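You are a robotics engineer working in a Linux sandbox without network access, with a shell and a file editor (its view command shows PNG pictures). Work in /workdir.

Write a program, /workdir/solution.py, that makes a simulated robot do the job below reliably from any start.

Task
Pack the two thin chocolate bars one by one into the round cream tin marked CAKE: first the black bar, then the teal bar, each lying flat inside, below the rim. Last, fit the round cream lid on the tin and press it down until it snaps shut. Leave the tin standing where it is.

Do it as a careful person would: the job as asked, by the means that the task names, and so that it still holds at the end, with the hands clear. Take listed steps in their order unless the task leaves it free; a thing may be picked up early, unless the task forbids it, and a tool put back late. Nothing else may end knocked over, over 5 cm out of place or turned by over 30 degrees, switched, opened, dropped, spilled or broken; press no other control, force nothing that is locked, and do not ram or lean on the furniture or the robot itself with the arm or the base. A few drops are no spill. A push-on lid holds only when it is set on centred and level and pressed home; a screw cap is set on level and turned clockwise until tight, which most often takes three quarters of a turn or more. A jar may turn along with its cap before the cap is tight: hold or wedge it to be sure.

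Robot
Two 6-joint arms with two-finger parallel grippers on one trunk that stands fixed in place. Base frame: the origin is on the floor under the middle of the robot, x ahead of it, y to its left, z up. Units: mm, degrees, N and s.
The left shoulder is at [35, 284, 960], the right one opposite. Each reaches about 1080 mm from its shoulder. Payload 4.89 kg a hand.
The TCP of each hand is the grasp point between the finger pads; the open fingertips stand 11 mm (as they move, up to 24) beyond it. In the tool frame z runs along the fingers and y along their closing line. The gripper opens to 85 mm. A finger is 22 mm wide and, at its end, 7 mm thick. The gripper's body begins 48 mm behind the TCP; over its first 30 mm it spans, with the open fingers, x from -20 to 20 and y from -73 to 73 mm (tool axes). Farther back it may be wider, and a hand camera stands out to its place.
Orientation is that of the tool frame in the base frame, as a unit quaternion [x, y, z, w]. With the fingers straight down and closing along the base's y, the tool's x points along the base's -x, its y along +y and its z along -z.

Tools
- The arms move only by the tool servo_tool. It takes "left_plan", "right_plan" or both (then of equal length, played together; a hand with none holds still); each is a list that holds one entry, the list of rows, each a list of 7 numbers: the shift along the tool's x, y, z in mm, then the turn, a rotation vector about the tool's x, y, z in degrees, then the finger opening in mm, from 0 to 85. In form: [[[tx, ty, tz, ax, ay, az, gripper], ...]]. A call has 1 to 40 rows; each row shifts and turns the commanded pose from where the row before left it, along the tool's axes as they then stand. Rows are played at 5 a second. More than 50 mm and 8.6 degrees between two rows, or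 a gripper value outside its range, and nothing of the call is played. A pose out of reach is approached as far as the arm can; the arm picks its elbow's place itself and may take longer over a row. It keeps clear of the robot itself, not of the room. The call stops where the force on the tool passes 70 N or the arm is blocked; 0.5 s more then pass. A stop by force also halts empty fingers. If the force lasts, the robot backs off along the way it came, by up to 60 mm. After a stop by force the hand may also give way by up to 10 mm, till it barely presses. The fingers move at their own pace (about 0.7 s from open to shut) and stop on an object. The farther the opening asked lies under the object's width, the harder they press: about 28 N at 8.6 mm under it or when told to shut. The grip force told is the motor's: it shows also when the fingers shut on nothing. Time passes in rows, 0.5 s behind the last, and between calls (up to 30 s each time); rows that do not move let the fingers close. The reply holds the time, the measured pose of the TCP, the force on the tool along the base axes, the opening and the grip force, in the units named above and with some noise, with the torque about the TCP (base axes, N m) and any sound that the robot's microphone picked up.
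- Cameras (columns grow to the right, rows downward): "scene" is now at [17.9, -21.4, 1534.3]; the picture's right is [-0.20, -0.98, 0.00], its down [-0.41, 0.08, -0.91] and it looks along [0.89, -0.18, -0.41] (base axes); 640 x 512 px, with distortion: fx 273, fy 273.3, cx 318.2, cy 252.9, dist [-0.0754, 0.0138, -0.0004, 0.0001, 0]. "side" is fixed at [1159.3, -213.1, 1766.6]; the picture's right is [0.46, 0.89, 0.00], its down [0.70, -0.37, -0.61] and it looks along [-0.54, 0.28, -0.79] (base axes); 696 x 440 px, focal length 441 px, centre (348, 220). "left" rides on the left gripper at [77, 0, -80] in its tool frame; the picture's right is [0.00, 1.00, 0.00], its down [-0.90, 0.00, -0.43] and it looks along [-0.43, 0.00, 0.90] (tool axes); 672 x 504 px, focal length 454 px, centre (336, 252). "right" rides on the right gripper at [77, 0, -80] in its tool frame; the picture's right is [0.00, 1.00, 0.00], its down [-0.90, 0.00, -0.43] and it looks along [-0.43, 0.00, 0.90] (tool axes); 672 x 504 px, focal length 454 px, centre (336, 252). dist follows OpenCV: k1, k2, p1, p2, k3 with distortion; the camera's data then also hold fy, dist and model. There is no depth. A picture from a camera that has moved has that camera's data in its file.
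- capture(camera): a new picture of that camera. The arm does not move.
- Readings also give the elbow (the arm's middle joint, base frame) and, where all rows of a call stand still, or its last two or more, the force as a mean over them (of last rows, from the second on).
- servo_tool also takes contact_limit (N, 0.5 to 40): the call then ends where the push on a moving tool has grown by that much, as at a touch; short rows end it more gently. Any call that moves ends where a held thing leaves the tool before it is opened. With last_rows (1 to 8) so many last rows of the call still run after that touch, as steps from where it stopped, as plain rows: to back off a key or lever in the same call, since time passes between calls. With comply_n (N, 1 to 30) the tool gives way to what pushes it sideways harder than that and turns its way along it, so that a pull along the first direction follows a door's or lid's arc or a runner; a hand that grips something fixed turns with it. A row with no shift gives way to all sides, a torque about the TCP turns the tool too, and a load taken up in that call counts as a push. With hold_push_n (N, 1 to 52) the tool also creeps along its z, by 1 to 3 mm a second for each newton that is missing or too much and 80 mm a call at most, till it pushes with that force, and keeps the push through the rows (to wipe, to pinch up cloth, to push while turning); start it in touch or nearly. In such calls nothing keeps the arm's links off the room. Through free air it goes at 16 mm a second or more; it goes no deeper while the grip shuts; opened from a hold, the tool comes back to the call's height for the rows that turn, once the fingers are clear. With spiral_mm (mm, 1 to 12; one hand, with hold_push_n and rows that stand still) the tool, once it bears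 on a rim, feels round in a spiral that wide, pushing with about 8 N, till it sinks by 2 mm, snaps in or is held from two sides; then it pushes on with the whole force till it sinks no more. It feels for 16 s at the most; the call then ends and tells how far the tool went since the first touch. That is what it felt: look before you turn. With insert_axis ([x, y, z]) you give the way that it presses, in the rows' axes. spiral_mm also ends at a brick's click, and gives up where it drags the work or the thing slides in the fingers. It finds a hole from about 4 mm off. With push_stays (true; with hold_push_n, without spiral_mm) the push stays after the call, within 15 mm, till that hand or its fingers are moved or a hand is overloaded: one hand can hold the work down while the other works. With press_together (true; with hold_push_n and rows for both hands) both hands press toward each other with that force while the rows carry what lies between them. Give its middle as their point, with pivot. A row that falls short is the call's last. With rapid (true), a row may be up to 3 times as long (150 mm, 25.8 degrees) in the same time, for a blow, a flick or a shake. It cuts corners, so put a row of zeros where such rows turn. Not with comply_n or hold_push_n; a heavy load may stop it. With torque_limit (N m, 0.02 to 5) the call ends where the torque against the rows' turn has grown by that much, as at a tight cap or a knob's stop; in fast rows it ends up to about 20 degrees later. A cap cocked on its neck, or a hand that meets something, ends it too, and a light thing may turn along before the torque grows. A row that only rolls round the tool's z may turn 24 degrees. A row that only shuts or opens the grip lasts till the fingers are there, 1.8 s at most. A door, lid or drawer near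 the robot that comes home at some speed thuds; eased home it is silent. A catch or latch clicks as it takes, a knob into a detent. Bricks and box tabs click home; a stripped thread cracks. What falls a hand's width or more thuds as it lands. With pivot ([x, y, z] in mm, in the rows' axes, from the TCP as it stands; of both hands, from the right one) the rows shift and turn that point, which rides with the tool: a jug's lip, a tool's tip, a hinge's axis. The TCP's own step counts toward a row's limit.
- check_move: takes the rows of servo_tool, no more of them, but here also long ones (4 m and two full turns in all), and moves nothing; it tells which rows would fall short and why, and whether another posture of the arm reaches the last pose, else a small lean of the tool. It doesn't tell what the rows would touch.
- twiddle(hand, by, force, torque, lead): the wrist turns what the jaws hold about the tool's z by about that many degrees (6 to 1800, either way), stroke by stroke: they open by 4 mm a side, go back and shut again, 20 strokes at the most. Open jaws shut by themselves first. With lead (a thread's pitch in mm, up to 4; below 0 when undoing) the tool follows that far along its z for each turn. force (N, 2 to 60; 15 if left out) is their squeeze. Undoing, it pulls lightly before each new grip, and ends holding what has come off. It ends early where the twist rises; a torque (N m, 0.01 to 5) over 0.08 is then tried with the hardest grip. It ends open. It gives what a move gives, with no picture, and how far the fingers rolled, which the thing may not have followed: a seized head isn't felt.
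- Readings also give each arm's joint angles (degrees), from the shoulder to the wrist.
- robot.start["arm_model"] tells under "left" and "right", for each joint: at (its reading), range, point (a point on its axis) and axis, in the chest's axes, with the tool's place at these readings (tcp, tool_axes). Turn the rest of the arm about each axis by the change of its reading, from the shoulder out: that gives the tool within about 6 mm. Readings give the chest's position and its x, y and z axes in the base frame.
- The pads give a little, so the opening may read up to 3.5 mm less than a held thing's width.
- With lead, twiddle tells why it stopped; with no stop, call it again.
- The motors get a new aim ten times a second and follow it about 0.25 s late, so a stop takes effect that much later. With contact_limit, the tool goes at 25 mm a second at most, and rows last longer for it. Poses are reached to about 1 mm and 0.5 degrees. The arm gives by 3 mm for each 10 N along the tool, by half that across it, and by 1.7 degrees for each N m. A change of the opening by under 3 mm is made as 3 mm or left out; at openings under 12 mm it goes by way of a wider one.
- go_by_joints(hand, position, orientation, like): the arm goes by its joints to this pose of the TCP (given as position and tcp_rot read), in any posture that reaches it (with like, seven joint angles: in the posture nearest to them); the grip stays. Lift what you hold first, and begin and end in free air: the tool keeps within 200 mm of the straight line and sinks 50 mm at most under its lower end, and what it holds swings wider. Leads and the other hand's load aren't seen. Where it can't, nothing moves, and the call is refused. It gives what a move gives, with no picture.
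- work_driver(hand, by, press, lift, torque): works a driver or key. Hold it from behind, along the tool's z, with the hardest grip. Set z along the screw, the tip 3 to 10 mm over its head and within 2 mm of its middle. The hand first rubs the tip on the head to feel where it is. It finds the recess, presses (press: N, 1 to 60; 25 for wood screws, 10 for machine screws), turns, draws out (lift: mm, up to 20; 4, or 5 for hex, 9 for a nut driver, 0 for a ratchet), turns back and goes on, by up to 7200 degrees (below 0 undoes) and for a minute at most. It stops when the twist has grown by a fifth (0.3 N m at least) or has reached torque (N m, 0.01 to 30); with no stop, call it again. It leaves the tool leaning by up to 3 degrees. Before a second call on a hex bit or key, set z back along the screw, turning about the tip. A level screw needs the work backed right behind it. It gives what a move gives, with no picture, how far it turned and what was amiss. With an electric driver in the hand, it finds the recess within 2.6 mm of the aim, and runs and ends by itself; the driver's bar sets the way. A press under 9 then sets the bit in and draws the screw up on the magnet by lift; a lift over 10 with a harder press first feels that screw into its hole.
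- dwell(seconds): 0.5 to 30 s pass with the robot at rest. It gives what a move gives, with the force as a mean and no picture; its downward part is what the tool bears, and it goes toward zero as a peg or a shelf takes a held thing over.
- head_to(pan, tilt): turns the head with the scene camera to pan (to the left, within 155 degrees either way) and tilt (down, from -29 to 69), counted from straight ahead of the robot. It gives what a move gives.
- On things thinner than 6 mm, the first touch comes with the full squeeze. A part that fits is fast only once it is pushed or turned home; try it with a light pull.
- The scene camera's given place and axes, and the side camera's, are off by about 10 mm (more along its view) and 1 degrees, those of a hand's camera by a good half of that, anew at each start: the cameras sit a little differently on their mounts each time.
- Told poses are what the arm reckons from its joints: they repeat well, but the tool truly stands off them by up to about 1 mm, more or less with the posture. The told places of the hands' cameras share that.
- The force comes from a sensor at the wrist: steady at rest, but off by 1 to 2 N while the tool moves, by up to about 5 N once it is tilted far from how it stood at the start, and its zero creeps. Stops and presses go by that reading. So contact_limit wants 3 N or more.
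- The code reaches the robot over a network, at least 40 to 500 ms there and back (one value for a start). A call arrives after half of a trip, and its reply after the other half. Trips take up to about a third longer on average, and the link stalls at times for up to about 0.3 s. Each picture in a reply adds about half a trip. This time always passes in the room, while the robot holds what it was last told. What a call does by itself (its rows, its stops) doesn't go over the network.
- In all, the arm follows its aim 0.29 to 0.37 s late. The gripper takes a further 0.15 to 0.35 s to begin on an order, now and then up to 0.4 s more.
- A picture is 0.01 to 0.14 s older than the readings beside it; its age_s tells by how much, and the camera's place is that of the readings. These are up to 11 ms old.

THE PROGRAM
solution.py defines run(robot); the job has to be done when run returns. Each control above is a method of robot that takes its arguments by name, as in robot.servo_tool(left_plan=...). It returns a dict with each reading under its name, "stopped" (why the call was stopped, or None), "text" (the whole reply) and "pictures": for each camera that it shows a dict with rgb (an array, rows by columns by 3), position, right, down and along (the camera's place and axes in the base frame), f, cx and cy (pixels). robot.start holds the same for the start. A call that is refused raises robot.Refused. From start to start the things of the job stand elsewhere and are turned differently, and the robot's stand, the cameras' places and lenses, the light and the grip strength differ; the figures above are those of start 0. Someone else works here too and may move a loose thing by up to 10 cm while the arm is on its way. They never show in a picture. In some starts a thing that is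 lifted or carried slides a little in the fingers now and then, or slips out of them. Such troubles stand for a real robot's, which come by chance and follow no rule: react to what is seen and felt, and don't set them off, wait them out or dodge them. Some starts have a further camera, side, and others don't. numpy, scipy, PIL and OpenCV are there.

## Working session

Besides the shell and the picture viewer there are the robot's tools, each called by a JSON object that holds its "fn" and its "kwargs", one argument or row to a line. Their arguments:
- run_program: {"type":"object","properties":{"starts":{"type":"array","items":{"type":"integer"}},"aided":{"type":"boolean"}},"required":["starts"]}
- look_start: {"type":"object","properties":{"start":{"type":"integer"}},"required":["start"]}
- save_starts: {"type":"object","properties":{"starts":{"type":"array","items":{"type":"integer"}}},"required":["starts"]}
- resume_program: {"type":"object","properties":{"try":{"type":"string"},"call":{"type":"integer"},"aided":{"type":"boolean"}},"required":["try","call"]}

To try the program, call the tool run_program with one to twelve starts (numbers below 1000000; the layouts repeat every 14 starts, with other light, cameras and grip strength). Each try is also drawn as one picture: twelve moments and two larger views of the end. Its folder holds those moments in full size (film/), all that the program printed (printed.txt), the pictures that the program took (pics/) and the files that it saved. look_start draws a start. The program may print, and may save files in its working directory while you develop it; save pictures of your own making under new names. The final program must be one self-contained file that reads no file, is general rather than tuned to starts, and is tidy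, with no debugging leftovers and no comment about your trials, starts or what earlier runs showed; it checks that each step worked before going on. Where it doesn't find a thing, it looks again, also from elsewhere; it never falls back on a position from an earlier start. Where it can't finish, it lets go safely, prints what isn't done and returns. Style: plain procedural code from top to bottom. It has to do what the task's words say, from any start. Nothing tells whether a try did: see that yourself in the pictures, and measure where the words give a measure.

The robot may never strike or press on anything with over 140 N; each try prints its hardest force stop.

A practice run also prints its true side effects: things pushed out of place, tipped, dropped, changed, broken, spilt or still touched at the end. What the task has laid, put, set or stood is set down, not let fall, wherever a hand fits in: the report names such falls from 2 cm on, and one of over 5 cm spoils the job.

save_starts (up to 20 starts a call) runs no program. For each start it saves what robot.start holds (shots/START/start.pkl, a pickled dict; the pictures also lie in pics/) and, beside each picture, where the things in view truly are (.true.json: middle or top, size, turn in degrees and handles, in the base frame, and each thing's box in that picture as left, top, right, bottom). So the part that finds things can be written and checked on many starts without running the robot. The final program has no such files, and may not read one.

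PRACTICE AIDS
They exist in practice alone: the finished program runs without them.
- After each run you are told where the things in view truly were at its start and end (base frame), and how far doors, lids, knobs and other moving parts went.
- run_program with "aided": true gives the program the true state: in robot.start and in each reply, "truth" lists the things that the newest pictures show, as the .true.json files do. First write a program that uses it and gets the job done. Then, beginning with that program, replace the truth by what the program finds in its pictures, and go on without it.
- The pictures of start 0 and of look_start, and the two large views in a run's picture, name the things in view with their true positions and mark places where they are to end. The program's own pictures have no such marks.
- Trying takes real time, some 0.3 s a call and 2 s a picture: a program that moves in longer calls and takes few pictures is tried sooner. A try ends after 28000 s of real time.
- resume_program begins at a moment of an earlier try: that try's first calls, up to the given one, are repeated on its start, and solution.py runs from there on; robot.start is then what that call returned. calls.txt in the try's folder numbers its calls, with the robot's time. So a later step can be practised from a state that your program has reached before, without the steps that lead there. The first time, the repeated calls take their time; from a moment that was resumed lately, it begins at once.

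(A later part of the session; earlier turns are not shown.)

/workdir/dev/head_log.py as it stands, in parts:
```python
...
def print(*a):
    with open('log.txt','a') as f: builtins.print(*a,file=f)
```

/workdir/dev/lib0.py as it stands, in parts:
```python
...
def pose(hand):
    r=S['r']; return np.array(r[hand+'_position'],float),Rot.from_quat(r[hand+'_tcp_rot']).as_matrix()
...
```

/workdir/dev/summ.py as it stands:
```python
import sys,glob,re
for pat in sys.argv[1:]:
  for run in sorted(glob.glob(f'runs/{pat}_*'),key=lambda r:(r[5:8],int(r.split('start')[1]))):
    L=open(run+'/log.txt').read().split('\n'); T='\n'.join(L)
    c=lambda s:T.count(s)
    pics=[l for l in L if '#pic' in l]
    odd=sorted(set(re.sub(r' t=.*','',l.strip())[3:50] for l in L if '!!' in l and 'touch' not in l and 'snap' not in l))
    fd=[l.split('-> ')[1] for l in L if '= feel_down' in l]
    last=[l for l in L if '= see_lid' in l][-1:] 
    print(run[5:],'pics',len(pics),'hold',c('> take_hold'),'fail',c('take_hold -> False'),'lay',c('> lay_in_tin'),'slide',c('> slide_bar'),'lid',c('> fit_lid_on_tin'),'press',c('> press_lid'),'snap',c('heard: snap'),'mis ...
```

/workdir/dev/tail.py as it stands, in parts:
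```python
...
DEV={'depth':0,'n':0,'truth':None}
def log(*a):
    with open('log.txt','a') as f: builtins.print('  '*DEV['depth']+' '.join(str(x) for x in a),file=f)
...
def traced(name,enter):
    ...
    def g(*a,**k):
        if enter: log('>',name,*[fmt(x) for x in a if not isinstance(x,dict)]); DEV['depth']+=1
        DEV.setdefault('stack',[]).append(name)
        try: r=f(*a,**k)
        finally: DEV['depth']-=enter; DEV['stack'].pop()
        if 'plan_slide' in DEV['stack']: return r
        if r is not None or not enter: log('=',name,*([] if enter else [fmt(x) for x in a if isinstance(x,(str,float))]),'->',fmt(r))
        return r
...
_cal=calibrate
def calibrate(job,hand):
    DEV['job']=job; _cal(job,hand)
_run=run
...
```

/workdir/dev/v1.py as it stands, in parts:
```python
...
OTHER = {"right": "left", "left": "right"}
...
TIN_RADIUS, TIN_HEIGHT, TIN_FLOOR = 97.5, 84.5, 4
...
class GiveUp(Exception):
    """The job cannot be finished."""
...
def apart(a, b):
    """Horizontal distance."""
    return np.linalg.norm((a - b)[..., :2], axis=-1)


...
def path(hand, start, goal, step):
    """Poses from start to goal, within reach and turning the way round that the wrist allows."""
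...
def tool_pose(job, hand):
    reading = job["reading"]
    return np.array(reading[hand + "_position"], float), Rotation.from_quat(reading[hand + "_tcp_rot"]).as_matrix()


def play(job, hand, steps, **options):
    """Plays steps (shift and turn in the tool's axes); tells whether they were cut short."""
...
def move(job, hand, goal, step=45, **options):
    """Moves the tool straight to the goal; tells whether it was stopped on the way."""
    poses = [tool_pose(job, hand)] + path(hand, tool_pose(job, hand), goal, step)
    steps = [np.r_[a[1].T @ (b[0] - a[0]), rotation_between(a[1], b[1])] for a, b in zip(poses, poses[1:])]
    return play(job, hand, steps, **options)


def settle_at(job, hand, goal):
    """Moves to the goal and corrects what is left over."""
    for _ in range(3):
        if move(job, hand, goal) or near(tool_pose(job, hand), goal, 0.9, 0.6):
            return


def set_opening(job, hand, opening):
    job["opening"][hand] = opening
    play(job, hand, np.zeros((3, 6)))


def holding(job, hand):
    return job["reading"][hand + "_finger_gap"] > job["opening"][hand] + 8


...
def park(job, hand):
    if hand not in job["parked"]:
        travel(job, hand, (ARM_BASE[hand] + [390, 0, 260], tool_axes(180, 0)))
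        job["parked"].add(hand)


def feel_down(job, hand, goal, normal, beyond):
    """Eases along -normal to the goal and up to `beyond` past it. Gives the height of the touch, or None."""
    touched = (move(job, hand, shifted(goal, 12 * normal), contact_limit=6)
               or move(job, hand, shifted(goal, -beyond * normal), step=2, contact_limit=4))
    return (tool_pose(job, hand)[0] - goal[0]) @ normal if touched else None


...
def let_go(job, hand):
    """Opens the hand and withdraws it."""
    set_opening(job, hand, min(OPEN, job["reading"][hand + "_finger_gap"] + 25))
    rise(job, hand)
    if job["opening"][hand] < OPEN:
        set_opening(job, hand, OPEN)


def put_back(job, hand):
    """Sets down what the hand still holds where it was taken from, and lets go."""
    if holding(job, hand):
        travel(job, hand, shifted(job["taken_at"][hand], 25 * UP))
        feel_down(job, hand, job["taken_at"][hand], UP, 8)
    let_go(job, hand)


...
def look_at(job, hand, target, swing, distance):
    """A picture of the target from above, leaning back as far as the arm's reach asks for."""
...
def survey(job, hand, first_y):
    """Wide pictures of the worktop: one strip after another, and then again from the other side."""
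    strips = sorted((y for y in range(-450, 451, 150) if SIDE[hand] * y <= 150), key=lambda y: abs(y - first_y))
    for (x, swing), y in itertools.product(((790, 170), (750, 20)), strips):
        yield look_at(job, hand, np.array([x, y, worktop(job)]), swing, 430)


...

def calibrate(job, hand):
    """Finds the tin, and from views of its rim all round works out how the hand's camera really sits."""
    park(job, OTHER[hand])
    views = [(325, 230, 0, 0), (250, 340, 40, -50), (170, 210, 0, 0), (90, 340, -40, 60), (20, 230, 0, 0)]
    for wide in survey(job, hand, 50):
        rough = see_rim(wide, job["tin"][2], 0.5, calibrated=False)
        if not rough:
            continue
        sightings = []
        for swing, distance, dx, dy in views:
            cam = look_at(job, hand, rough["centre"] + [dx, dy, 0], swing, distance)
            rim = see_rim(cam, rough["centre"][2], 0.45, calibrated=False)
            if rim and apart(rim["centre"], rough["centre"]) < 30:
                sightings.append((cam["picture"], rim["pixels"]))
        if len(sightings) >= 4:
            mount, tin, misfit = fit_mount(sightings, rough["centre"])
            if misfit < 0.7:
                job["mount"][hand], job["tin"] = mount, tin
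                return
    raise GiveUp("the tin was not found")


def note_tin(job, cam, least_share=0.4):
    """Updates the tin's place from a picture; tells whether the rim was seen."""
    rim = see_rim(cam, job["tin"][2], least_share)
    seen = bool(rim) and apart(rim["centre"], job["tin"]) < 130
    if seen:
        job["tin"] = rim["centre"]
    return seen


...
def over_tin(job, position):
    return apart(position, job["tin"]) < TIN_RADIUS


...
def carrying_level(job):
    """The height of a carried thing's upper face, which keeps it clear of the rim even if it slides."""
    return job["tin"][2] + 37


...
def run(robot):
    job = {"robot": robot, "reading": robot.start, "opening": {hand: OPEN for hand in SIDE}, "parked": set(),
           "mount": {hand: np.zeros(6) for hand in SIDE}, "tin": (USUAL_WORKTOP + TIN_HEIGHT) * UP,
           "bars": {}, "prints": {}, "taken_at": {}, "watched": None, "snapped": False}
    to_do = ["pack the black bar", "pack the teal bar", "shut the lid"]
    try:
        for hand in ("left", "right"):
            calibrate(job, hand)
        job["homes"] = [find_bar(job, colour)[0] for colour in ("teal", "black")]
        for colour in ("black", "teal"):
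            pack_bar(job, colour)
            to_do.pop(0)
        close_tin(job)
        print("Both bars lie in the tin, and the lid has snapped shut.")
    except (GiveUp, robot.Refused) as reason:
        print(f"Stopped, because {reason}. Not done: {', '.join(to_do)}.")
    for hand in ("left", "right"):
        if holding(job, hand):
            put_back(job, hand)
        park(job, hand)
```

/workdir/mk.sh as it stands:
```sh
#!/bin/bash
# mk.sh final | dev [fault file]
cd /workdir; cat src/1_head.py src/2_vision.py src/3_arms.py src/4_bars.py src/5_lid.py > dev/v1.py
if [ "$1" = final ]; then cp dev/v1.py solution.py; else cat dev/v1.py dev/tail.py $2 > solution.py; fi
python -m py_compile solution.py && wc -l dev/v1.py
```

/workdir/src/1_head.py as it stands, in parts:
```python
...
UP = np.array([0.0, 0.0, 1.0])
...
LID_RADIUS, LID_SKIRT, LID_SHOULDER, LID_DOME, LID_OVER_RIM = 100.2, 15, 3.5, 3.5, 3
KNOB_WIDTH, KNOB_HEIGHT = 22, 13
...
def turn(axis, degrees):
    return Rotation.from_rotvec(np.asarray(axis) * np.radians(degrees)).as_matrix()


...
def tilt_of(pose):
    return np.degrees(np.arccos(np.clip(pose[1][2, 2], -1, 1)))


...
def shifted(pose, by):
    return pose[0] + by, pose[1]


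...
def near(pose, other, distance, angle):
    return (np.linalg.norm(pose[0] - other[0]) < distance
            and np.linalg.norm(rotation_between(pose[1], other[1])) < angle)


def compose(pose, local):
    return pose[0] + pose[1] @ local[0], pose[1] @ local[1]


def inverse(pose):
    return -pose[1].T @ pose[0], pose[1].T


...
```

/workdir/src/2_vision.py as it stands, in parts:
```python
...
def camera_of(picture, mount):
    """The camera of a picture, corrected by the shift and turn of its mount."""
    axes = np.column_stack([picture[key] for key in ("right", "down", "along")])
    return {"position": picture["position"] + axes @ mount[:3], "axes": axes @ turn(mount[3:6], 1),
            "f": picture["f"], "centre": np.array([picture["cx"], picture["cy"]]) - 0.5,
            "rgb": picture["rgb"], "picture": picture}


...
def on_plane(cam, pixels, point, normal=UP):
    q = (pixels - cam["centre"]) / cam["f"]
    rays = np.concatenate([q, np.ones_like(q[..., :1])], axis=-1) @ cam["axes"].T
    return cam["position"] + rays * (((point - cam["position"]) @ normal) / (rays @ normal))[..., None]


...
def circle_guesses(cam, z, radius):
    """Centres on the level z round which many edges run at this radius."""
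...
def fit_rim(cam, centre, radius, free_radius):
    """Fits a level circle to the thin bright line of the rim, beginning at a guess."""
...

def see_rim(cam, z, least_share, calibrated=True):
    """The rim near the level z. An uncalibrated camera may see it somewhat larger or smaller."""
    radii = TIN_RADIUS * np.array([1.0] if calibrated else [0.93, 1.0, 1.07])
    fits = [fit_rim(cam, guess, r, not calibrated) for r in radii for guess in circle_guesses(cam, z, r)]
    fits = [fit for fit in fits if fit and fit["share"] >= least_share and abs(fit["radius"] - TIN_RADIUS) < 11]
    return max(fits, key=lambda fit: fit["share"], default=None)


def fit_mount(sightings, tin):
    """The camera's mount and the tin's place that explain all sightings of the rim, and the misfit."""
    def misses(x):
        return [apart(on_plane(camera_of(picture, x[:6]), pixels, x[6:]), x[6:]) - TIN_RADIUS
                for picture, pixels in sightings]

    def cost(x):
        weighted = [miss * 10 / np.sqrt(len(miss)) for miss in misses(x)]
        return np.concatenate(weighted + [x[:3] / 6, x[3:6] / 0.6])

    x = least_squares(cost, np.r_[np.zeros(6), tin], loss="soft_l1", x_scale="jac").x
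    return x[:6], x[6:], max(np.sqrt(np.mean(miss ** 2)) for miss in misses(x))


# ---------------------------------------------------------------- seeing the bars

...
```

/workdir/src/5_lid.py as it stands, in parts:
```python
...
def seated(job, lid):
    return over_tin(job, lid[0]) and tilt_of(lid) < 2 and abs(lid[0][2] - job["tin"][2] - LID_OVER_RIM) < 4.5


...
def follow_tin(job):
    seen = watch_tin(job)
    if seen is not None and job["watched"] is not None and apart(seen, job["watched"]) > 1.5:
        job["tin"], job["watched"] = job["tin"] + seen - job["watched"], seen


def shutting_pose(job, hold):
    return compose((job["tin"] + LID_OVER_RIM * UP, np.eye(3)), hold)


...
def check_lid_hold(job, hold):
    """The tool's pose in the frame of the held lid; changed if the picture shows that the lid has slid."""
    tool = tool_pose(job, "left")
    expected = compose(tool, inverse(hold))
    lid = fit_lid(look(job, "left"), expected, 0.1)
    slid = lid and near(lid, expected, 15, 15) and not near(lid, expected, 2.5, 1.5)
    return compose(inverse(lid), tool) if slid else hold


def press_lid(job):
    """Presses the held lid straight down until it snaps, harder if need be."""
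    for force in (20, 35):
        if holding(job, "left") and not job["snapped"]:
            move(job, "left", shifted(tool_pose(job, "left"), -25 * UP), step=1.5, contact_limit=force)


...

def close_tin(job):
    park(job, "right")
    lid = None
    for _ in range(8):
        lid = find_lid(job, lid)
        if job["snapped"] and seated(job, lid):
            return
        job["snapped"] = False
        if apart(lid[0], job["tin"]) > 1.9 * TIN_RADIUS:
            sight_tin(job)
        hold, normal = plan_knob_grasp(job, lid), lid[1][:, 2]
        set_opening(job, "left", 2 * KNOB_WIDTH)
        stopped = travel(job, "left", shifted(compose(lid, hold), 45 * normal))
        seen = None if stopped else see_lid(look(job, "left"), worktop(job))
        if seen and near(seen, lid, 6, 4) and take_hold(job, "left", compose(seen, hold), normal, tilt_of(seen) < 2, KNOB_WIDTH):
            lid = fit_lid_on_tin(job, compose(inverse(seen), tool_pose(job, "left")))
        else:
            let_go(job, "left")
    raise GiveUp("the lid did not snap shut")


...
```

```bash
cd /workdir; python - <<'E'
s=open('src/2_vision.py').read()
a=s.index('def fit_mount('); b=s.index('# ---------------------------------------------------------------- seeing the bars')
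s=s[:a]+'''def fit_mount(pictures, mount, tin, level_known=False):
    """The camera's mount and the tin's place that best explain the rim in all pictures, and the misfit."""
    rims = [(picture, see_rim(camera_of(picture, mount), tin[2], 0.45, rough=True)) for picture in pictures]
    rims = [(picture, rim["pixels"]) for picture, rim in rims if rim and apart(rim["centre"], tin) < 30]
    if len(rims) < 4:
        return mount, tin, np.inf

    def misses(x):
        return [apart(on_plane(camera_of(picture, x[:6]), pixels, x[6:]), x[6:]) - TIN_RADIUS for picture, pixels in rims]

    def cost(x):
        weighted = [miss * 10 / np.sqrt(len(miss)) for miss in misses(x)]
        return np.concatenate(weighted + [x[:3] / 6, x[3:6] / 0.6, [100 * level_known * (x[8] - tin[2])]])

    x = least_squares(cost, np.r_[mount, tin], loss="soft_l1", x_scale="jac").x
    return x[:6], x[6:], np.sqrt(np.mean(np.concatenate(misses(x)) ** 2))


'''+s[b:]
s=s.replace('''def see_rim(cam, z, least_share, calibrated=True):
    """The rim near the level z. An uncalibrated camera may see it somewhat larger or smaller."""
    radii = TIN_RADIUS * np.array([1.0] if calibrated else [0.93, 1.0, 1.07])
    fits = [fit_rim(cam, guess, r, not calibrated) for r in radii for guess in circle_guesses(cam, z, r)]''','''def see_rim(cam, z, least_share, rough=False):
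    """The rim on the level z. While the camera is only roughly known, it may look larger or smaller."""
    radii = TIN_RADIUS * np.array([0.93, 1.0, 1.07] if rough else [1.0])
    fits = [fit_rim(cam, guess, r, rough) for r in radii for guess in circle_guesses(cam, z, r)]''')
open('src/2_vision.py','w').write(s)
s=open('src/3_arms.py').read()
a=s.index('def calibrate('); b=s.index('def note_tin(')
s=s[:a]+'''def circle_tin(job, hand):
    """Finds the tin and takes pictures of its rim from all round, until they agree with each other."""
    park(job, OTHER[hand])
    views = [(325, 230, 0, 0), (250, 340, 40, -50), (170, 210, 0, 0), (90, 340, -40, 60), (20, 230, 0, 0)]
    for wide in survey(job, hand, 50):
        rim = see_rim(wide, job["tin"][2], 0.5, rough=True)
        if rim:
            pictures = [look_at(job, hand, rim["centre"] + [dx, dy, 0], swing, distance)["picture"]
                        for swing, distance, dx, dy in views]
            mount, tin, _ = fit_mount(pictures, job["mount"][hand], rim["centre"])
            mount, tin, misfit = fit_mount(pictures, mount, tin)
            if misfit < 0.6:
                return pictures, mount, tin
    raise GiveUp("the tin was not found")


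def calibrate(job):
    """Works out how both hand cameras really sit, and where the tin stands and how high."""
    rounds = {hand: circle_tin(job, hand) for hand in ("left", "right")}
    level = np.mean([tin[2] for _, _, tin in rounds.values()])
    for hand, (pictures, mount, tin) in rounds.items():
        job["mount"][hand], job["tin"], _ = fit_mount(pictures, mount, np.r_[tin[:2], level], level_known=True)


'''+s[b:]
open('src/3_arms.py','w').write(s)
s=open('src/5_lid.py').read()
s=s.replace('''        for hand in ("left", "right"):
            calibrate(job, hand)
''','''        calibrate(job)
''')
open('src/5_lid.py','w').write(s)
s=open('dev/tail.py').read()
s=s.replace('''def calibrate(job,hand):
    DEV['job']=job; _cal(job,hand)''','''def calibrate(job):
    DEV['job']=job; _cal(job)''')
s=s.replace("if 'plan_slide' in DEV['stack']: return r","if 'plan_slide' in DEV['stack'] or 'fit_mount' in DEV['stack'] or (name=='see_rim' and r is None): return r")
open('dev/tail.py','w').write(s)
E
./mk.sh dev; cat > dev/t_cal2.py <<'E'
import sys,glob,pickle,time; sys.path.insert(0,'dev')
from v1 import *
np.set_printoptions(precision=2,suppress=True,linewidth=200)
def load(f):
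    d=pickle.load(open(f,'rb')); return d,list(d['pictures'].values())[0]
for run in sorted(glob.glob('runs/009_*')):
    R={}
    for hand,n0 in(('left',2),('right',8)):
        ds=[load(f'{run}/snap_{n:03d}.pkl') for n in range(n0,n0+5)]
        T=np.array([t for t in ds[0][0]['truth'] if t['name']=='biscuit tin'][0]['centre'])+[0,0,42.5]
        P=[p for _,p in ds]
        m,t,e0=fit_mount(P,np.zeros(6),T+[3,3,0]); m,t,e=fit_mount(P,m,t); R[hand]=P,m,t,e0,e
    z=np.mean([r[2][2] for r in R.values()]); out=[]
    for hand,(P,m,t,e0,e) in R.items():
        m2,t2,e2=fit_mount(P,m,np.r_[t[:2],z],True); out+=[t-T,np.array([e0,e,e2]),(t2-T)[:2]]
    print(run[9:],*out,round(z-964.5,1))
E
python dev/t_cal2.py
```

```text
1031 dev/v1.py
start0 [0.89 0.4  0.67] [0.15 0.15 0.15] [0.99 0.35] [-0.06 -0.04 -0.48] [0.22 0.25 0.27] [-0.21 -0.16] 0.1
start1 [ 0.62 -1.04  0.2 ] [0.16 0.16 0.16] [ 0.63 -1.04] [1.33 0.84 0.1 ] [0.45 0.15 0.48] [1.44 0.89] 0.2
start12 [-0.27  0.47 -2.21] [0.19 0.19 0.19] [-0.36  0.51] [-0.32  0.17 -0.69] [0.32 0.34 0.33] [-0.13  0.32] -1.4
start13 [ 0.61 -0.36 -1.45] [0.17 0.17 0.17] [ 0.59 -0.36] [-0.36 -0.4  -1.27] [0.28 0.27 0.27] [-0.33 -0.38] -1.4
start14 [ 1.21 -0.22 -1.09] [0.13 0.14 0.14] [ 1.13 -0.18] [0.8  0.14 0.01] [0.31 0.27 0.28] [0.96 0.26] -0.5
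start16 [-0.82 -1.44  0.92] [0.19 0.19 0.19] [-0.69 -1.49] [-0.25  1.38 -0.67] [0.16 0.22 0.24] [-0.51  1.17] 0.1
start19 [-0.83 -0.06  1.09] [0.18 0.18 0.19] [-0.65 -0.15] [ 0.78 -0.06 -0.64] [0.27 0.28 0.3 ] [ 0.54 -0.23] 0.2
start2 [ 0.59 -0.09  0.56] [0.13 0.13 0.14] [ 0.76 -0.17] [-0.44  0.46 -1.32] [0.17 0.21 0.24] [-0.72  0.25] -0.4
start23 [ 1.63 -0.39  0.67] [0.14 0.14 0.14] [ 1.69 -0.42] [0.81 0.45 0.01] [0.18 0.24 0.25] [0.74 0.4 ] 0.3
start5 [ 1.72 -0.72 -0.97] [0.2 0.2 0.2] [ 1.72 -0.72] [-0.87  0.95 -0.95] [0.22 0.25 0.27] [-0.79  1.01] -1.0
start7 [-0.58 -0.28  0.37] [0.23 0.23 0.23] [-0.49 -0.32] [ 0.08 -0.22 -0.6 ] [0.25 0.25 0.31] [ 0.   -0.33] -0.1
start9 [-0.14  0.6   0.64] [0.11 0.11 0.11] [-0.11  0.58] [ 0.05 -0.9   0.33] [0.3  0.29 0.29] [ 0.01 -0.92] 0.5
```

```bash
cd /workdir; cat > dev/t.py <<'E'
import sys,glob,pickle,time; sys.path.insert(0,'dev')
from v1 import *
ims=[]
for run,n in (('runs/009_start1',9),('runs/009_start14',9)):
    d=pickle.load(open(f'{run}/snap_{n:03d}.pkl','rb')); e=pickle.load(open(f'{run}/snap_025.pkl','rb'))
    p=d['pictures']['right']; cam=camera_of(p,e['mount']['right']); r=see_rim(cam,964.5,.4,True); print(r['share'],r['radius'],r['centre'])
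    im=cv2.resize(p['rgb'][:,:,::-1],None,fx=2,fy=2,interpolation=cv2.INTER_CUBIC)
    for q in r['pixels']: cv2.circle(im,tuple(int(round(v*2+.5)) for v in q),1,(0,0,255),-1)
    c=r['pixels'].mean(0)*2; x,y=int(max(0,c[0]-350)),int(max(0,c[1]-350)); ims.append(im[y:y+700,x:x+700])
cv2.imwrite('pics/a.png',np.hstack(ims))
E
python dev/t.py
```

```text
0.65 97.49908458542227 [754.48604507  12.12362184 964.5       ]
0.8222222222222222 97.03299205100244 [810.1568945  116.15514835 964.5       ]Traceback (most recent call last):
  File "/workdir/dev/t.py", line 10, in <module>
    cv2.imwrite('pics/a.png',np.hstack(ims))
                             ~~~~~~~~~^^^^^
    return _nx.concatenate(arrs, 1, dtype=dtype, casting=casting)
           ~~~~~~~~~~~~~~~^^^^^^^^^^^^^^^^^^^^^^^^^^^^^^^^^^^^^^^
ValueError: all the input array dimensions except for the concatenation axis must match exactly, but along dimension 0, the array at index 0 has size 661 and the array at index 1 has size 692
```

View /workdir/pics/a.png

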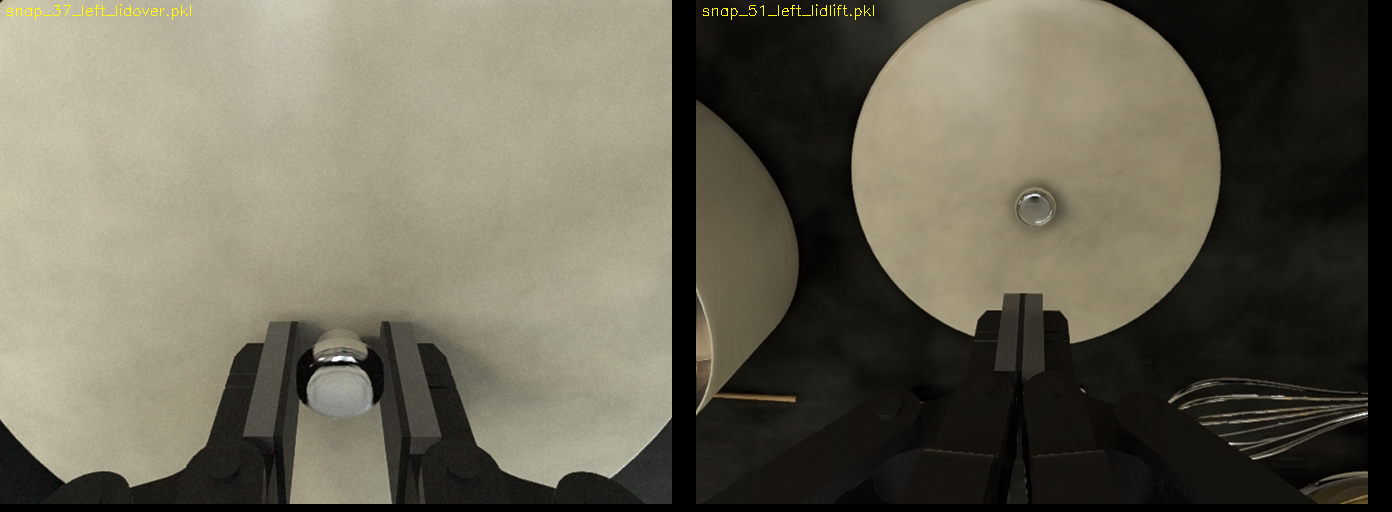

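```bash
cd /workdir; sed -i 's/im\[y:y+700,x:x+700\]/im[y:y+660,x:x+660]/' dev/t.py; python dev/t.py
```

```text
0.65 97.49908458542227 [754.48604507  12.12362184 964.5       ]
0.8222222222222222 97.03299205100244 [810.1568945  116.15514835 964.5       ]
```

View /workdir/pics/a.png

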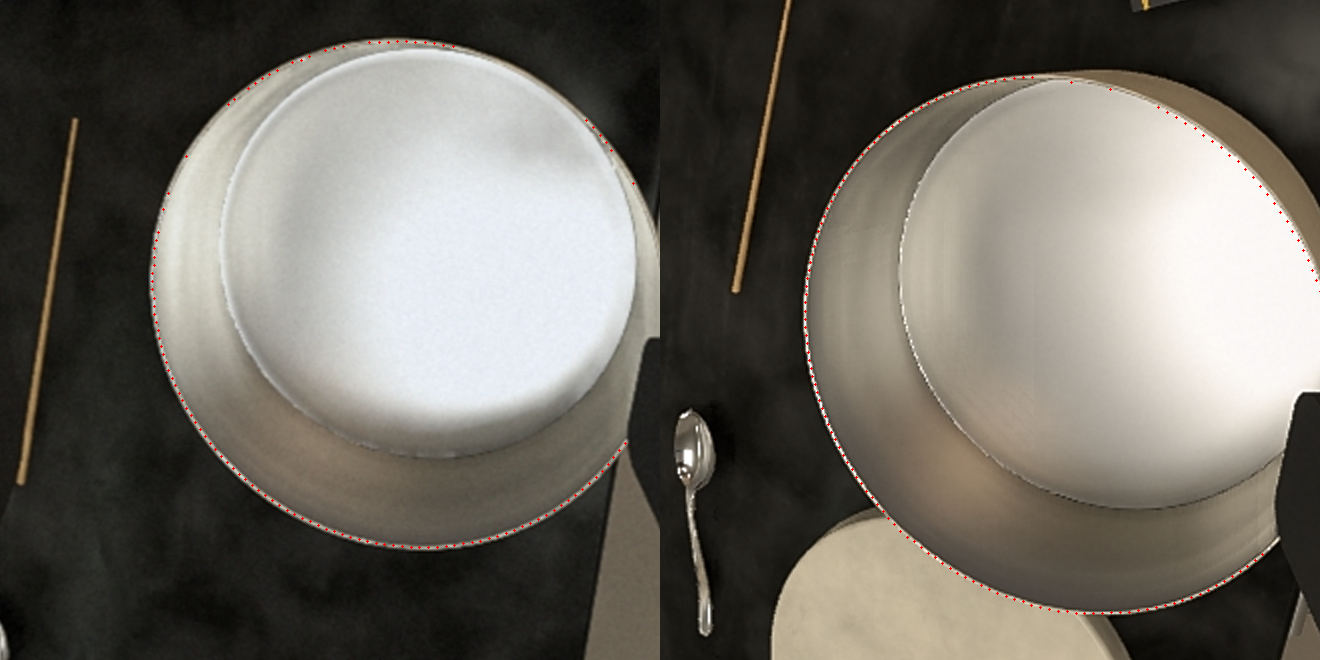

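```bash
cd /workdir; python - <<'E'
s=open('src/2_vision.py').read()
s=s.replace('''loss="soft_l1", x_scale="jac").x
    return x[:6], x[6:], np.sqrt(np.mean(np.concatenate(misses(x)) ** 2))''','''loss="cauchy", f_scale=0.3, x_scale="jac").x
    return x[:6], x[6:], np.percentile(np.abs(np.concatenate(misses(x))), 85)''')
open('src/2_vision.py','w').write(s)
s=open('src/5_lid.py').read()
s=s.replace('''    """The tool's pose in the frame of the held lid; changed if the picture shows that the lid has slid."""''','''    """The tool's pose in the frame of the held lid, as the picture shows it now."""''')
s=s.replace('''    slid = lid and near(lid, expected, 15, 15) and not near(lid, expected, 2.5, 1.5)
    return compose(inverse(lid), tool) if slid else hold''','''    return compose(inverse(lid), tool) if lid and near(lid, expected, 15, 15) else hold''')
open('src/5_lid.py','w').write(s)
E
./mk.sh dev; python dev/t_cal2.py
cat > dev/f_spiral.py <<'E'

# experiment: lid offsets with spiral
def fit_lid_on_tin(job,hold):
    rb=job['robot']
    def tr(): 
        r=rb.r.capture(camera='right'); return [(t['centre'],t['tilt']) for t in r['truth'] if t['name'] in('lid','biscuit tin')]
    move(job,'left',shifted(tool_pose(job,'left'),105*UP),step=25)
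    k=int(rb.start['left_position'][0]*10+rb.start['right_position'][1]*10)
    off=[(3,0),(0,3),(-5,0),(0,-5),(4,4),(-2,2)][k%6]
    above=shifted(shutting_pose(job,hold),34*UP); settle_at(job,'left',above); hold=check_lid_hold(job,hold)
    shut=shifted(shutting_pose(job,hold),[*off,0]); settle_at(job,'left',shifted(shut,34*UP))
    t=feel_down(job,'left',shut,UP,8); log('RES off',off,'touch',t,tr(),job['reading']['left_moment'],job['reading']['left_ft_force'])
    for i in range(2):
        play(job,'left',np.zeros((4,6)),hold_push_n=25,spiral_mm=7)
        log('RES',job['snapped'],tool_pose(job,'left')[0]-shut[0],tr(),[l for l in job['reading']['text'].split('\n') if not l.startswith(('left_','right_','time_s','chest','head pan'))])
        if job['snapped']: break
    let_go(job,'left'); raise GiveUp('test')
def pack_bar(job,colour): pass
E
./mk.sh dev dev/f_spiral.py
```

```text
1030 dev/v1.py
start0 [0.87 0.44 0.84] [0.21 0.2  0.21] [0.96 0.38] [-0.17 -0.1  -0.29] [0.25 0.26 0.28] [-0.32 -0.22] 0.3
start1 [ 0.63 -1.05  0.12] [0.24 0.23 0.24] [ 0.62 -1.04] [1.29 0.82 0.3 ] [0.24 0.24 0.22] [1.31 0.83] 0.2
start12 [-0.29  0.49 -1.94] [0.27 0.27 0.28] [-0.36  0.52] [-0.41  0.13 -0.56] [0.39 0.38 0.38] [-0.26  0.26] -1.3
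start13 [ 0.63 -0.37 -1.56] [0.25 0.26 0.26] [ 0.59 -0.36] [-0.47 -0.43 -1.1 ] [0.33 0.33 0.33] [-0.41 -0.39] -1.3
start14 [ 1.19 -0.21 -1.02] [0.18 0.18 0.19] [ 1.1  -0.18] [0.67 0.09 0.17] [0.28 0.28 0.33] [0.84 0.22] -0.4
start16 [-0.76 -1.46  0.51] [0.27 0.27 0.26] [-0.66 -1.51] [-0.31  1.37 -0.68] [0.22 0.24 0.27] [-0.49  1.23] -0.1
start19 [-0.85 -0.04  1.17] [0.27 0.26 0.27] [-0.66 -0.14] [ 0.68 -0.1  -0.63] [0.32 0.34 0.4 ] [ 0.42 -0.27] 0.3
start2 [ 0.6  -0.08  0.51] [0.19 0.19 0.2 ] [ 0.76 -0.17] [-0.47  0.43 -1.28] [0.21 0.22 0.27] [-0.73  0.22] -0.4
start23 [ 1.62 -0.4   0.67] [0.2 0.2 0.2] [ 1.68 -0.43] [0.74 0.43 0.09] [0.23 0.25 0.25] [0.67 0.38] 0.4
start5 [ 1.71 -0.72 -0.91] [0.31 0.32 0.32] [ 1.7  -0.72] [-0.91  0.91 -0.82] [0.28 0.35 0.34] [-0.88  0.93] -0.9
start7 [-0.66 -0.28  0.94] [0.32 0.32 0.31] [-0.54 -0.34] [ 0.07 -0.22 -0.59] [0.32 0.32 0.37] [-0.16 -0.4 ] 0.2
start9 [-0.16  0.6   0.71] [0.16 0.16 0.16] [-0.14  0.59] [-0.09 -0.94  0.55] [0.27 0.28 0.25] [-0.11 -0.95] 0.6
1030 dev/v1.py
```

{"fn": "run_program", "kwargs": {
  "starts": [0,1,2,7,9],
  "aided": true
}}

```text
start 0: the program ran to its end; ended at 170 s after 67 calls; force stops 0; side effects: none; picture: runs/010_start0/film.png
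truly, at the start (base frame, mm): chocolate bar middle [820.0, -95.0, 887.0], turned 113.0 degrees; cake box top [809.0, 116.0, 884.0], turned 86.0 degrees; chocolate bar middle [754.0, -289.0, 887.0], turned -98.0 degrees; biscuit tin middle [809.0, 116.0, 922.0], turned 86.0 degrees
truly, at the end (base frame, mm): chocolate bar middle [820.0, -95.0, 887.0], turned 113.0 degrees; cake box top [809.0, 118.0, 884.0], turned 86.0 degrees; chocolate bar middle [754.0, -289.0, 887.0], turned -98.0 degrees; biscuit tin middle [809.0, 118.0, 922.0], turned 86.0 degrees
truly, parts that move: baking cupboard drawer slides from 0 (shut) to 475 (open) mm: 0 at the start, 0 to 0 on the way, 0 at the end
Stopped, because test. Not done: shut the lid.

start 1: the program ran to its end; ended at 174 s after 68 calls; force stops 0; side effects: none; picture: runs/010_start1/film.png
truly, at the start (base frame, mm): chocolate bar middle [680.0, -207.0, 887.0], turned 91.0 degrees; cake box top [753.0, 11.0, 884.0], turned 0.0 degrees; chocolate bar middle [780.0, -300.0, 887.0], turned -90.0 degrees; biscuit tin middle [753.0, 11.0, 922.0], turned 0.0 degrees
truly, at the end (base frame, mm): chocolate bar middle [680.0, -207.0, 887.0], turned 91.0 degrees; cake box top [756.0, 12.0, 884.0], turned 0.0 degrees; chocolate bar middle [780.0, -300.0, 887.0], turned -90.0 degrees; biscuit tin middle [756.0, 12.0, 922.0], turned 0.0 degrees
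truly, parts that move: baking cupboard drawer slides from 0 (shut) to 475 (open) mm: 0 at the start, 0 to 0 on the way, 0 at the end; oven door turns from 0 (shut) to 88 (open) degrees: -0 at the start, -0 to -0 on the way, -0 at the end
Stopped, because test. Not done: shut the lid.

start 2: the program ran to its end; ended at 174 s after 68 calls; force stops 0; side effects: none; picture: runs/010_start2/film.png
truly, at the start (base frame, mm): chocolate bar middle [742.0, -40.0, 887.0], turned 34.0 degrees; cake box top [820.0, 150.0, 884.0], turned -90.0 degrees; chocolate bar middle [721.0, -208.0, 887.0], turned 162.0 degrees; biscuit tin middle [820.0, 150.0, 922.0], turned -90.0 degrees
truly, at the end (base frame, mm): chocolate bar middle [742.0, -40.0, 887.0], turned 34.0 degrees; cake box top [813.0, 150.0, 884.0], turned -90.0 degrees; chocolate bar middle [721.0, -208.0, 887.0], turned 162.0 degrees; biscuit tin middle [813.0, 150.0, 922.0], turned -90.0 degrees; oven glove middle [757.0, -519.0, 894.0], turned -86.0 degrees
truly, parts that move: baking cupboard drawer slides from 0 (shut) to 475 (open) mm: 0 at the start, 0 to 0 on the way, 0 at the end
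Stopped, because test. Not done: shut the lid.

start 7: the program ran to its end; ended at 148 s after 66 calls; force stops 0; side effects: none; picture: runs/010_start7/film.png
truly, at the start (base frame, mm): chocolate bar middle [800.0, -71.0, 887.0], turned 35.0 degrees; cake box top [820.0, 150.0, 884.0], turned -90.0 degrees; chocolate bar middle [813.0, -246.0, 887.0], turned 5.0 degrees; biscuit tin middle [820.0, 150.0, 922.0], turned -90.0 degrees
truly, at the end (base frame, mm): chocolate bar middle [800.0, -71.0, 887.0], turned 35.0 degrees; cake box top [818.0, 150.0, 884.0], turned -90.0 degrees; chocolate bar middle [813.0, -246.0, 887.0], turned 5.0 degrees; biscuit tin middle [818.0, 150.0, 922.0], turned -90.0 degrees; oven glove middle [756.0, -519.0, 894.0], turned -86.0 degrees
truly, parts that move: baking cupboard drawer slides from 0 (shut) to 475 (open) mm: 0 at the start, 0 to 0 on the way, 0 at the end; oven door turns from 0 (shut) to 88 (open) degrees: -0 at the start, -0 to -0 on the way, -0 at the end
Stopped, because test. Not done: shut the lid.

start 9: the program ran to its end; ended at 154 s after 71 calls; force stops 0; side effects: none; picture: runs/010_start9/film.png
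truly, at the start (base frame, mm): chocolate bar middle [794.0, -182.0, 887.0], turned 180.0 degrees; cake box top [814.0, 49.0, 884.0], turned 80.0 degrees; chocolate bar middle [741.0, -367.0, 887.0], turned 82.0 degrees; biscuit tin middle [814.0, 49.0, 922.0], turned 80.0 degrees
truly, at the end (base frame, mm): chocolate bar middle [794.0, -182.0, 887.0], turned 180.0 degrees; cake box top [812.0, 50.0, 884.0], turned 80.0 degrees; chocolate bar middle [741.0, -367.0, 887.0], turned 82.0 degrees; biscuit tin middle [812.0, 50.0, 922.0], turned 80.0 degrees
truly, parts that move: baking cupboard drawer slides from 0 (shut) to 475 (open) mm: 0 at the start, 0 to 0 on the way, 0 at the end
Stopped, because test. Not done: shut the lid.
```

```bash
cd /workdir; grep -h "RES" runs/010_*/log.txt | cut -c1-420
```

```text
  RES off (0, 3) touch 4.4233985875412145 [([809.0, 117.0, 922.0], 0), ([808.0, 118.0, 973.0], 2)] [-0.03, 0.01, 0.0] [0.2, 0.1, -1.3]
  RES True [ 0.4 -0.8  0. ] [([809.0, 118.0, 922.0], 0), ([809.0, 118.0, 968.0], 0)] ["left joints allow a turn about the tool's z of: [160.0, -180.0]", 'the left tool went since the first touch: [0.1, -0.3, -0.8]', 'heard: snap', 'stopped in row 4 (left hand): it sank and bears again, or is held from two sides; the commanded pose is now the measured one']
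  RES off (4, 4) touch 7.119925551943993 [([753.0, 11.0, 922.0], 0), ([756.0, 14.0, 976.0], 5)] [-0.08, -0.02, 0.0] [0.1, 0.6, 1.2]
  RES True [-1.  -3.5 -1.8] [([756.0, 12.0, 922.0], 0), ([756.0, 12.0, 968.0], 0)] ["left joints allow a turn about the tool's z of: [160.0, -180.0]", 'the left tool went since the first touch: [-1.2, -3.4, -8.8]', 'heard: snap', 'stopped in row 4 (left hand): it sank and bears again, or is held from two sides; the commanded pose is now the measured one']
  RES off (-5, 0) touch 8.181893410351677 [([820.0, 150.0, 922.0], 0), ([815.0, 149.0, 976.0], 5)] [0.0, 0.02, 0.0] [0.6, -0.1, 0.6]
  RES True [-1.2  0.6 -1.4] [([813.0, 150.0, 922.0], 0), ([813.0, 150.0, 968.0], 0)] ["left joints allow a turn about the tool's z of: [160.0, -180.0]", 'the left tool went since the first touch: [-0.6, 1.5, -9.4]', 'heard: snap', 'stopped in row 4 (left hand): it sank and bears again, or is held from two sides; the commanded pose is now the measured one']
  RES off (-2, 2) touch 1.4005207552726233 [([818.0, 150.0, 922.0], 0), ([818.0, 150.0, 969.0], 0)] [-0.01, -0.05, 0.0] [0.5, -0.2, 0.1]
  RES True [ 0.7 -0.1 -0.1] [([818.0, 150.0, 922.0], 0), ([818.0, 150.0, 968.0], 0)] ["left joints allow a turn about the tool's z of: [160.0, -180.0]", 'the left tool went since the first touch: [0.1, 0.0, -1.1]', 'heard: snap', 'stopped in row 4 (left hand): it sank and bears again, or is held from two sides; the commanded pose is now the measured one']
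  RES off (-2, 2) touch 6.377883096512505 [([814.0, 49.0, 922.0], 0), ([812.0, 50.0, 974.0], 4)] [-0.06, -0.04, 0.0] [-0.2, 0.2, 0.9]
  RES False [ 1.2 -0.7 -0.7] [([812.0, 50.0, 922.0], 0), ([812.0, 51.0, 967.0], 0)] ["left joints allow a turn about the tool's z of: [160.0, -180.0]", 'the left tool went since the first touch: [1.2, -0.3, -7.2]', 'stopped in row 4 (left hand): it sank and bears again, or is held from two sides; the commanded pose is now the measured one']
  RES False [ 0.7 -0.9 -0.6] [([812.0, 50.0, 922.0], 0), ([812.0, 50.0, 967.0], 0)] ["left joints allow a turn about the tool's z of: [160.0, -180.0]", 'the left tool went since the first touch: [-0.4, -0.1, 0.0]', 'stopped in row 4 (left hand): it sank and bears again, or is held from two sides; the commanded pose is now the measured one']
```

```bash
cd /workdir; tail -14 runs/010_start9/calls.txt | cut -c1-200; grep -il snap runs/010_start9/* 2>/dev/null | grep -v pkl; tail -12 runs/010_start9/log.txt | cut -c1-150
```

```text
58 130.2 s capture
59 131.2 s servo_tool
60 132.8 s servo_tool
61 134.7 s servo_tool
62 134.8 s capture
63 138.4 s servo_tool
64 138.6 s capture
65 140.9 s servo_tool
66 141.0 s capture
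67 142.8 s servo_tool
68 143.8 s servo_tool
69 145.5 s servo_tool
70 148.9 s servo_tool
71 154.4 s servo_tool
runs/010_start9/log.txt
runs/010_start9/solution.py
  = check_lid_hold -> <[-0.5  0.5 28.8] yaw154.0 tilt-0.3>
  !! touch [-0.2, 0.2, 0.9] [-0.9, 0.7, -1.8] t=134.7
  = feel_down left -> 6.38
  RES off (-2, 2) touch 6.377883096512505 [([814.0, 49.0, 922.0], 0), ([812.0, 50.0, 974.0], 4)] [-0.06, -0.04, 0.0] [-0.2, 0.2, 0.9]
  !! the left tool went since the first touch: [1.2, -0.3, -7.2] t=138.4
  !! stopped in row 4 (left hand): it sank and bears again, or is held from two sides; the commanded pose is now th t=138.4
  RES False [ 1.2 -0.7 -0.7] [([812.0, 50.0, 922.0], 0), ([812.0, 51.0, 967.0], 0)] ["left joints allow a turn about the tool's z of: [160.0, -180.0]"
  !! the left tool went since the first touch: [-0.4, -0.1, 0.0] t=140.9
  !! stopped in row 4 (left hand): it sank and bears again, or is held from two sides; the commanded pose is now th t=140.9
  RES False [ 0.7 -0.9 -0.6] [([812.0, 50.0, 922.0], 0), ([812.0, 50.0, 967.0], 0)] ["left joints allow a turn about the tool's z of: [160.0, -180.0]"
  !! heard: snap t=142.8
cpu 9.290422501
```

```bash
cd /workdir; python - <<'E'
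s=open('src/5_lid.py').read()
a=s.index('def press_lid('); b=s.index('def close_tin(')
s=s[:a]+'''def press_lid(job, shut):
    """Feels the held lid onto the rim and presses it home; tells whether it went down to the shut pose."""
    down = [float(value) for value in -tool_pose(job, "left")[1][2]]
    play(job, "left", np.zeros((4, 6)), hold_push_n=25, spiral_mm=7, insert_axis=down)
    if not job["snapped"] and tool_pose(job, "left")[0][2] > shut[0][2] + 3.5:
        return False
    set_opening(job, "left", 2 * KNOB_WIDTH)
    if not job["snapped"]:
        move(job, "left", shifted(tool_pose(job, "left"), -30 * UP), step=1.5, contact_limit=35)
    return True


def fit_lid_on_tin(job, hold):
    """Brings the held lid over the tin, sets it on and presses it home. Gives its last known pose."""
    lid = compose(tool_pose(job, "left"), inverse(hold))
    lift = carrying_level(job) + LID_RADIUS * np.sin(np.radians(tilt_of(lid))) - lid[0][2]
    move(job, "left", shifted(tool_pose(job, "left"), max(lift, 10) * UP), step=25)
    for _ in range(8):
        if not holding(job, "left"):
            break
        hold = check_lid_hold(job, hold)
        if over_tin(job, tool_pose(job, "left")[0]):
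            follow_tin(job)
        shut = shutting_pose(job, hold)
        above = shifted(shut, (carrying_level(job) - job["tin"][2] - LID_OVER_RIM) * UP)
        if near(tool_pose(job, "left"), above, 1.5, 1):
            touch = feel_down(job, "left", shut, UP, 8)
            if holding(job, "left") and touch is not None and touch < 18 and press_lid(job, shut):
                break
        if holding(job, "left"):
            settle_at(job, "left", above)
    lid = compose(tool_pose(job, "left"), inverse(hold))
    put_back(job, "left")
    return lid


'''+s[b:]
s=s.replace('tilt_of(lid) < 2 and abs','tilt_of(lid) < 3 and abs')
open('src/5_lid.py','w').write(s)
E
cat > dev/f_drop.py <<'E'

# fault injection: forced drops
DROP={'black':(20,190),'teal':(20,190),'lid':None}
def FAULT(spy,name,k):
    if name!='servo_tool' or not DEV['stack'] or DEV['stack'][-1] not in('lay_in_tin','fit_lid_on_tin'): return
    job=DEV['job']; hand='left' if 'left_plan' in k else 'right'
    what='lid' if DEV['stack'][-1]=='fit_lid_on_tin' else DEV['colour']
    if not DROP.get(what): return
    if 'rng' not in DEV: DEV['rng']=np.random.default_rng(int(abs(spy.start['left_position'][0]*1000+spy.start['right_position'][1]*10+spy.start['pictures']['left']['f']*77)))
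    rows=k[hand+'_plan'][0]; pose=tool_pose(job,hand); P=[pose]
    for r in rows: P.append(compose(P[-1],(np.array(r[:3]),turn(r[3:6],1))))
    if apart(P[-1][0],job['tin'])>40 or apart(P[0][0],job['tin'])<100: return
    d=DEV['rng'].uniform(*DROP[what]); DROP[what]=None
    D=[apart(p[0],job['tin']) for p in P]
    i=next((i for i in range(1,len(P)) if D[i]<d),len(P)-1); f=np.clip((D[i-1]-d)/(D[i-1]-D[i]),0,1)
    g=rows[0][6]; o=min(85,g+40)
    new=rows[:i-1]+[[float(v*f) for v in rows[i-1][:6]]+[g]]+[[0,0,0,0,0,0,o]]*4+[[0,0,0,0,0,0,g]]*4
    r=spy.r.servo_tool(**{hand+'_plan':[new]})
    if r[hand+'_finger_gap']>g+8 or r['stopped']:
        spy.r.servo_tool(**{hand+'_plan':[[[0,0,0,0,0,0,o]]*4]}); r=spy.r.servo_tool(**{hand+'_plan':[[[0,0,0,0,0,0,g]]*4]})
    t=spy.r.capture(camera='scene').get('truth',[])
    log('DROP',what,'d=%.0f'%d,*['[%s rel %s z%d y%d t%d]'%(x['name'][:4],(np.array(x['centre'])-job['tin'])[:2].round(),x['centre'][2],x['yaw'],x['tilt']) for x in t if x['name'] in('chocolate bar','lid') and apart(np.array(x['centre']),job['tin'])<300])
    return r
_pb=pack_bar
def pack_bar(job,colour):
    DEV['colour']=colour; _pb(job,colour)
E
cat >> dev/summ.py <<'E'
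    for l in L:
        if 'DROP' in l: print('      ',l.strip())
E
./mk.sh dev dev/f_drop.py
```

```text
1022 dev/v1.py
```

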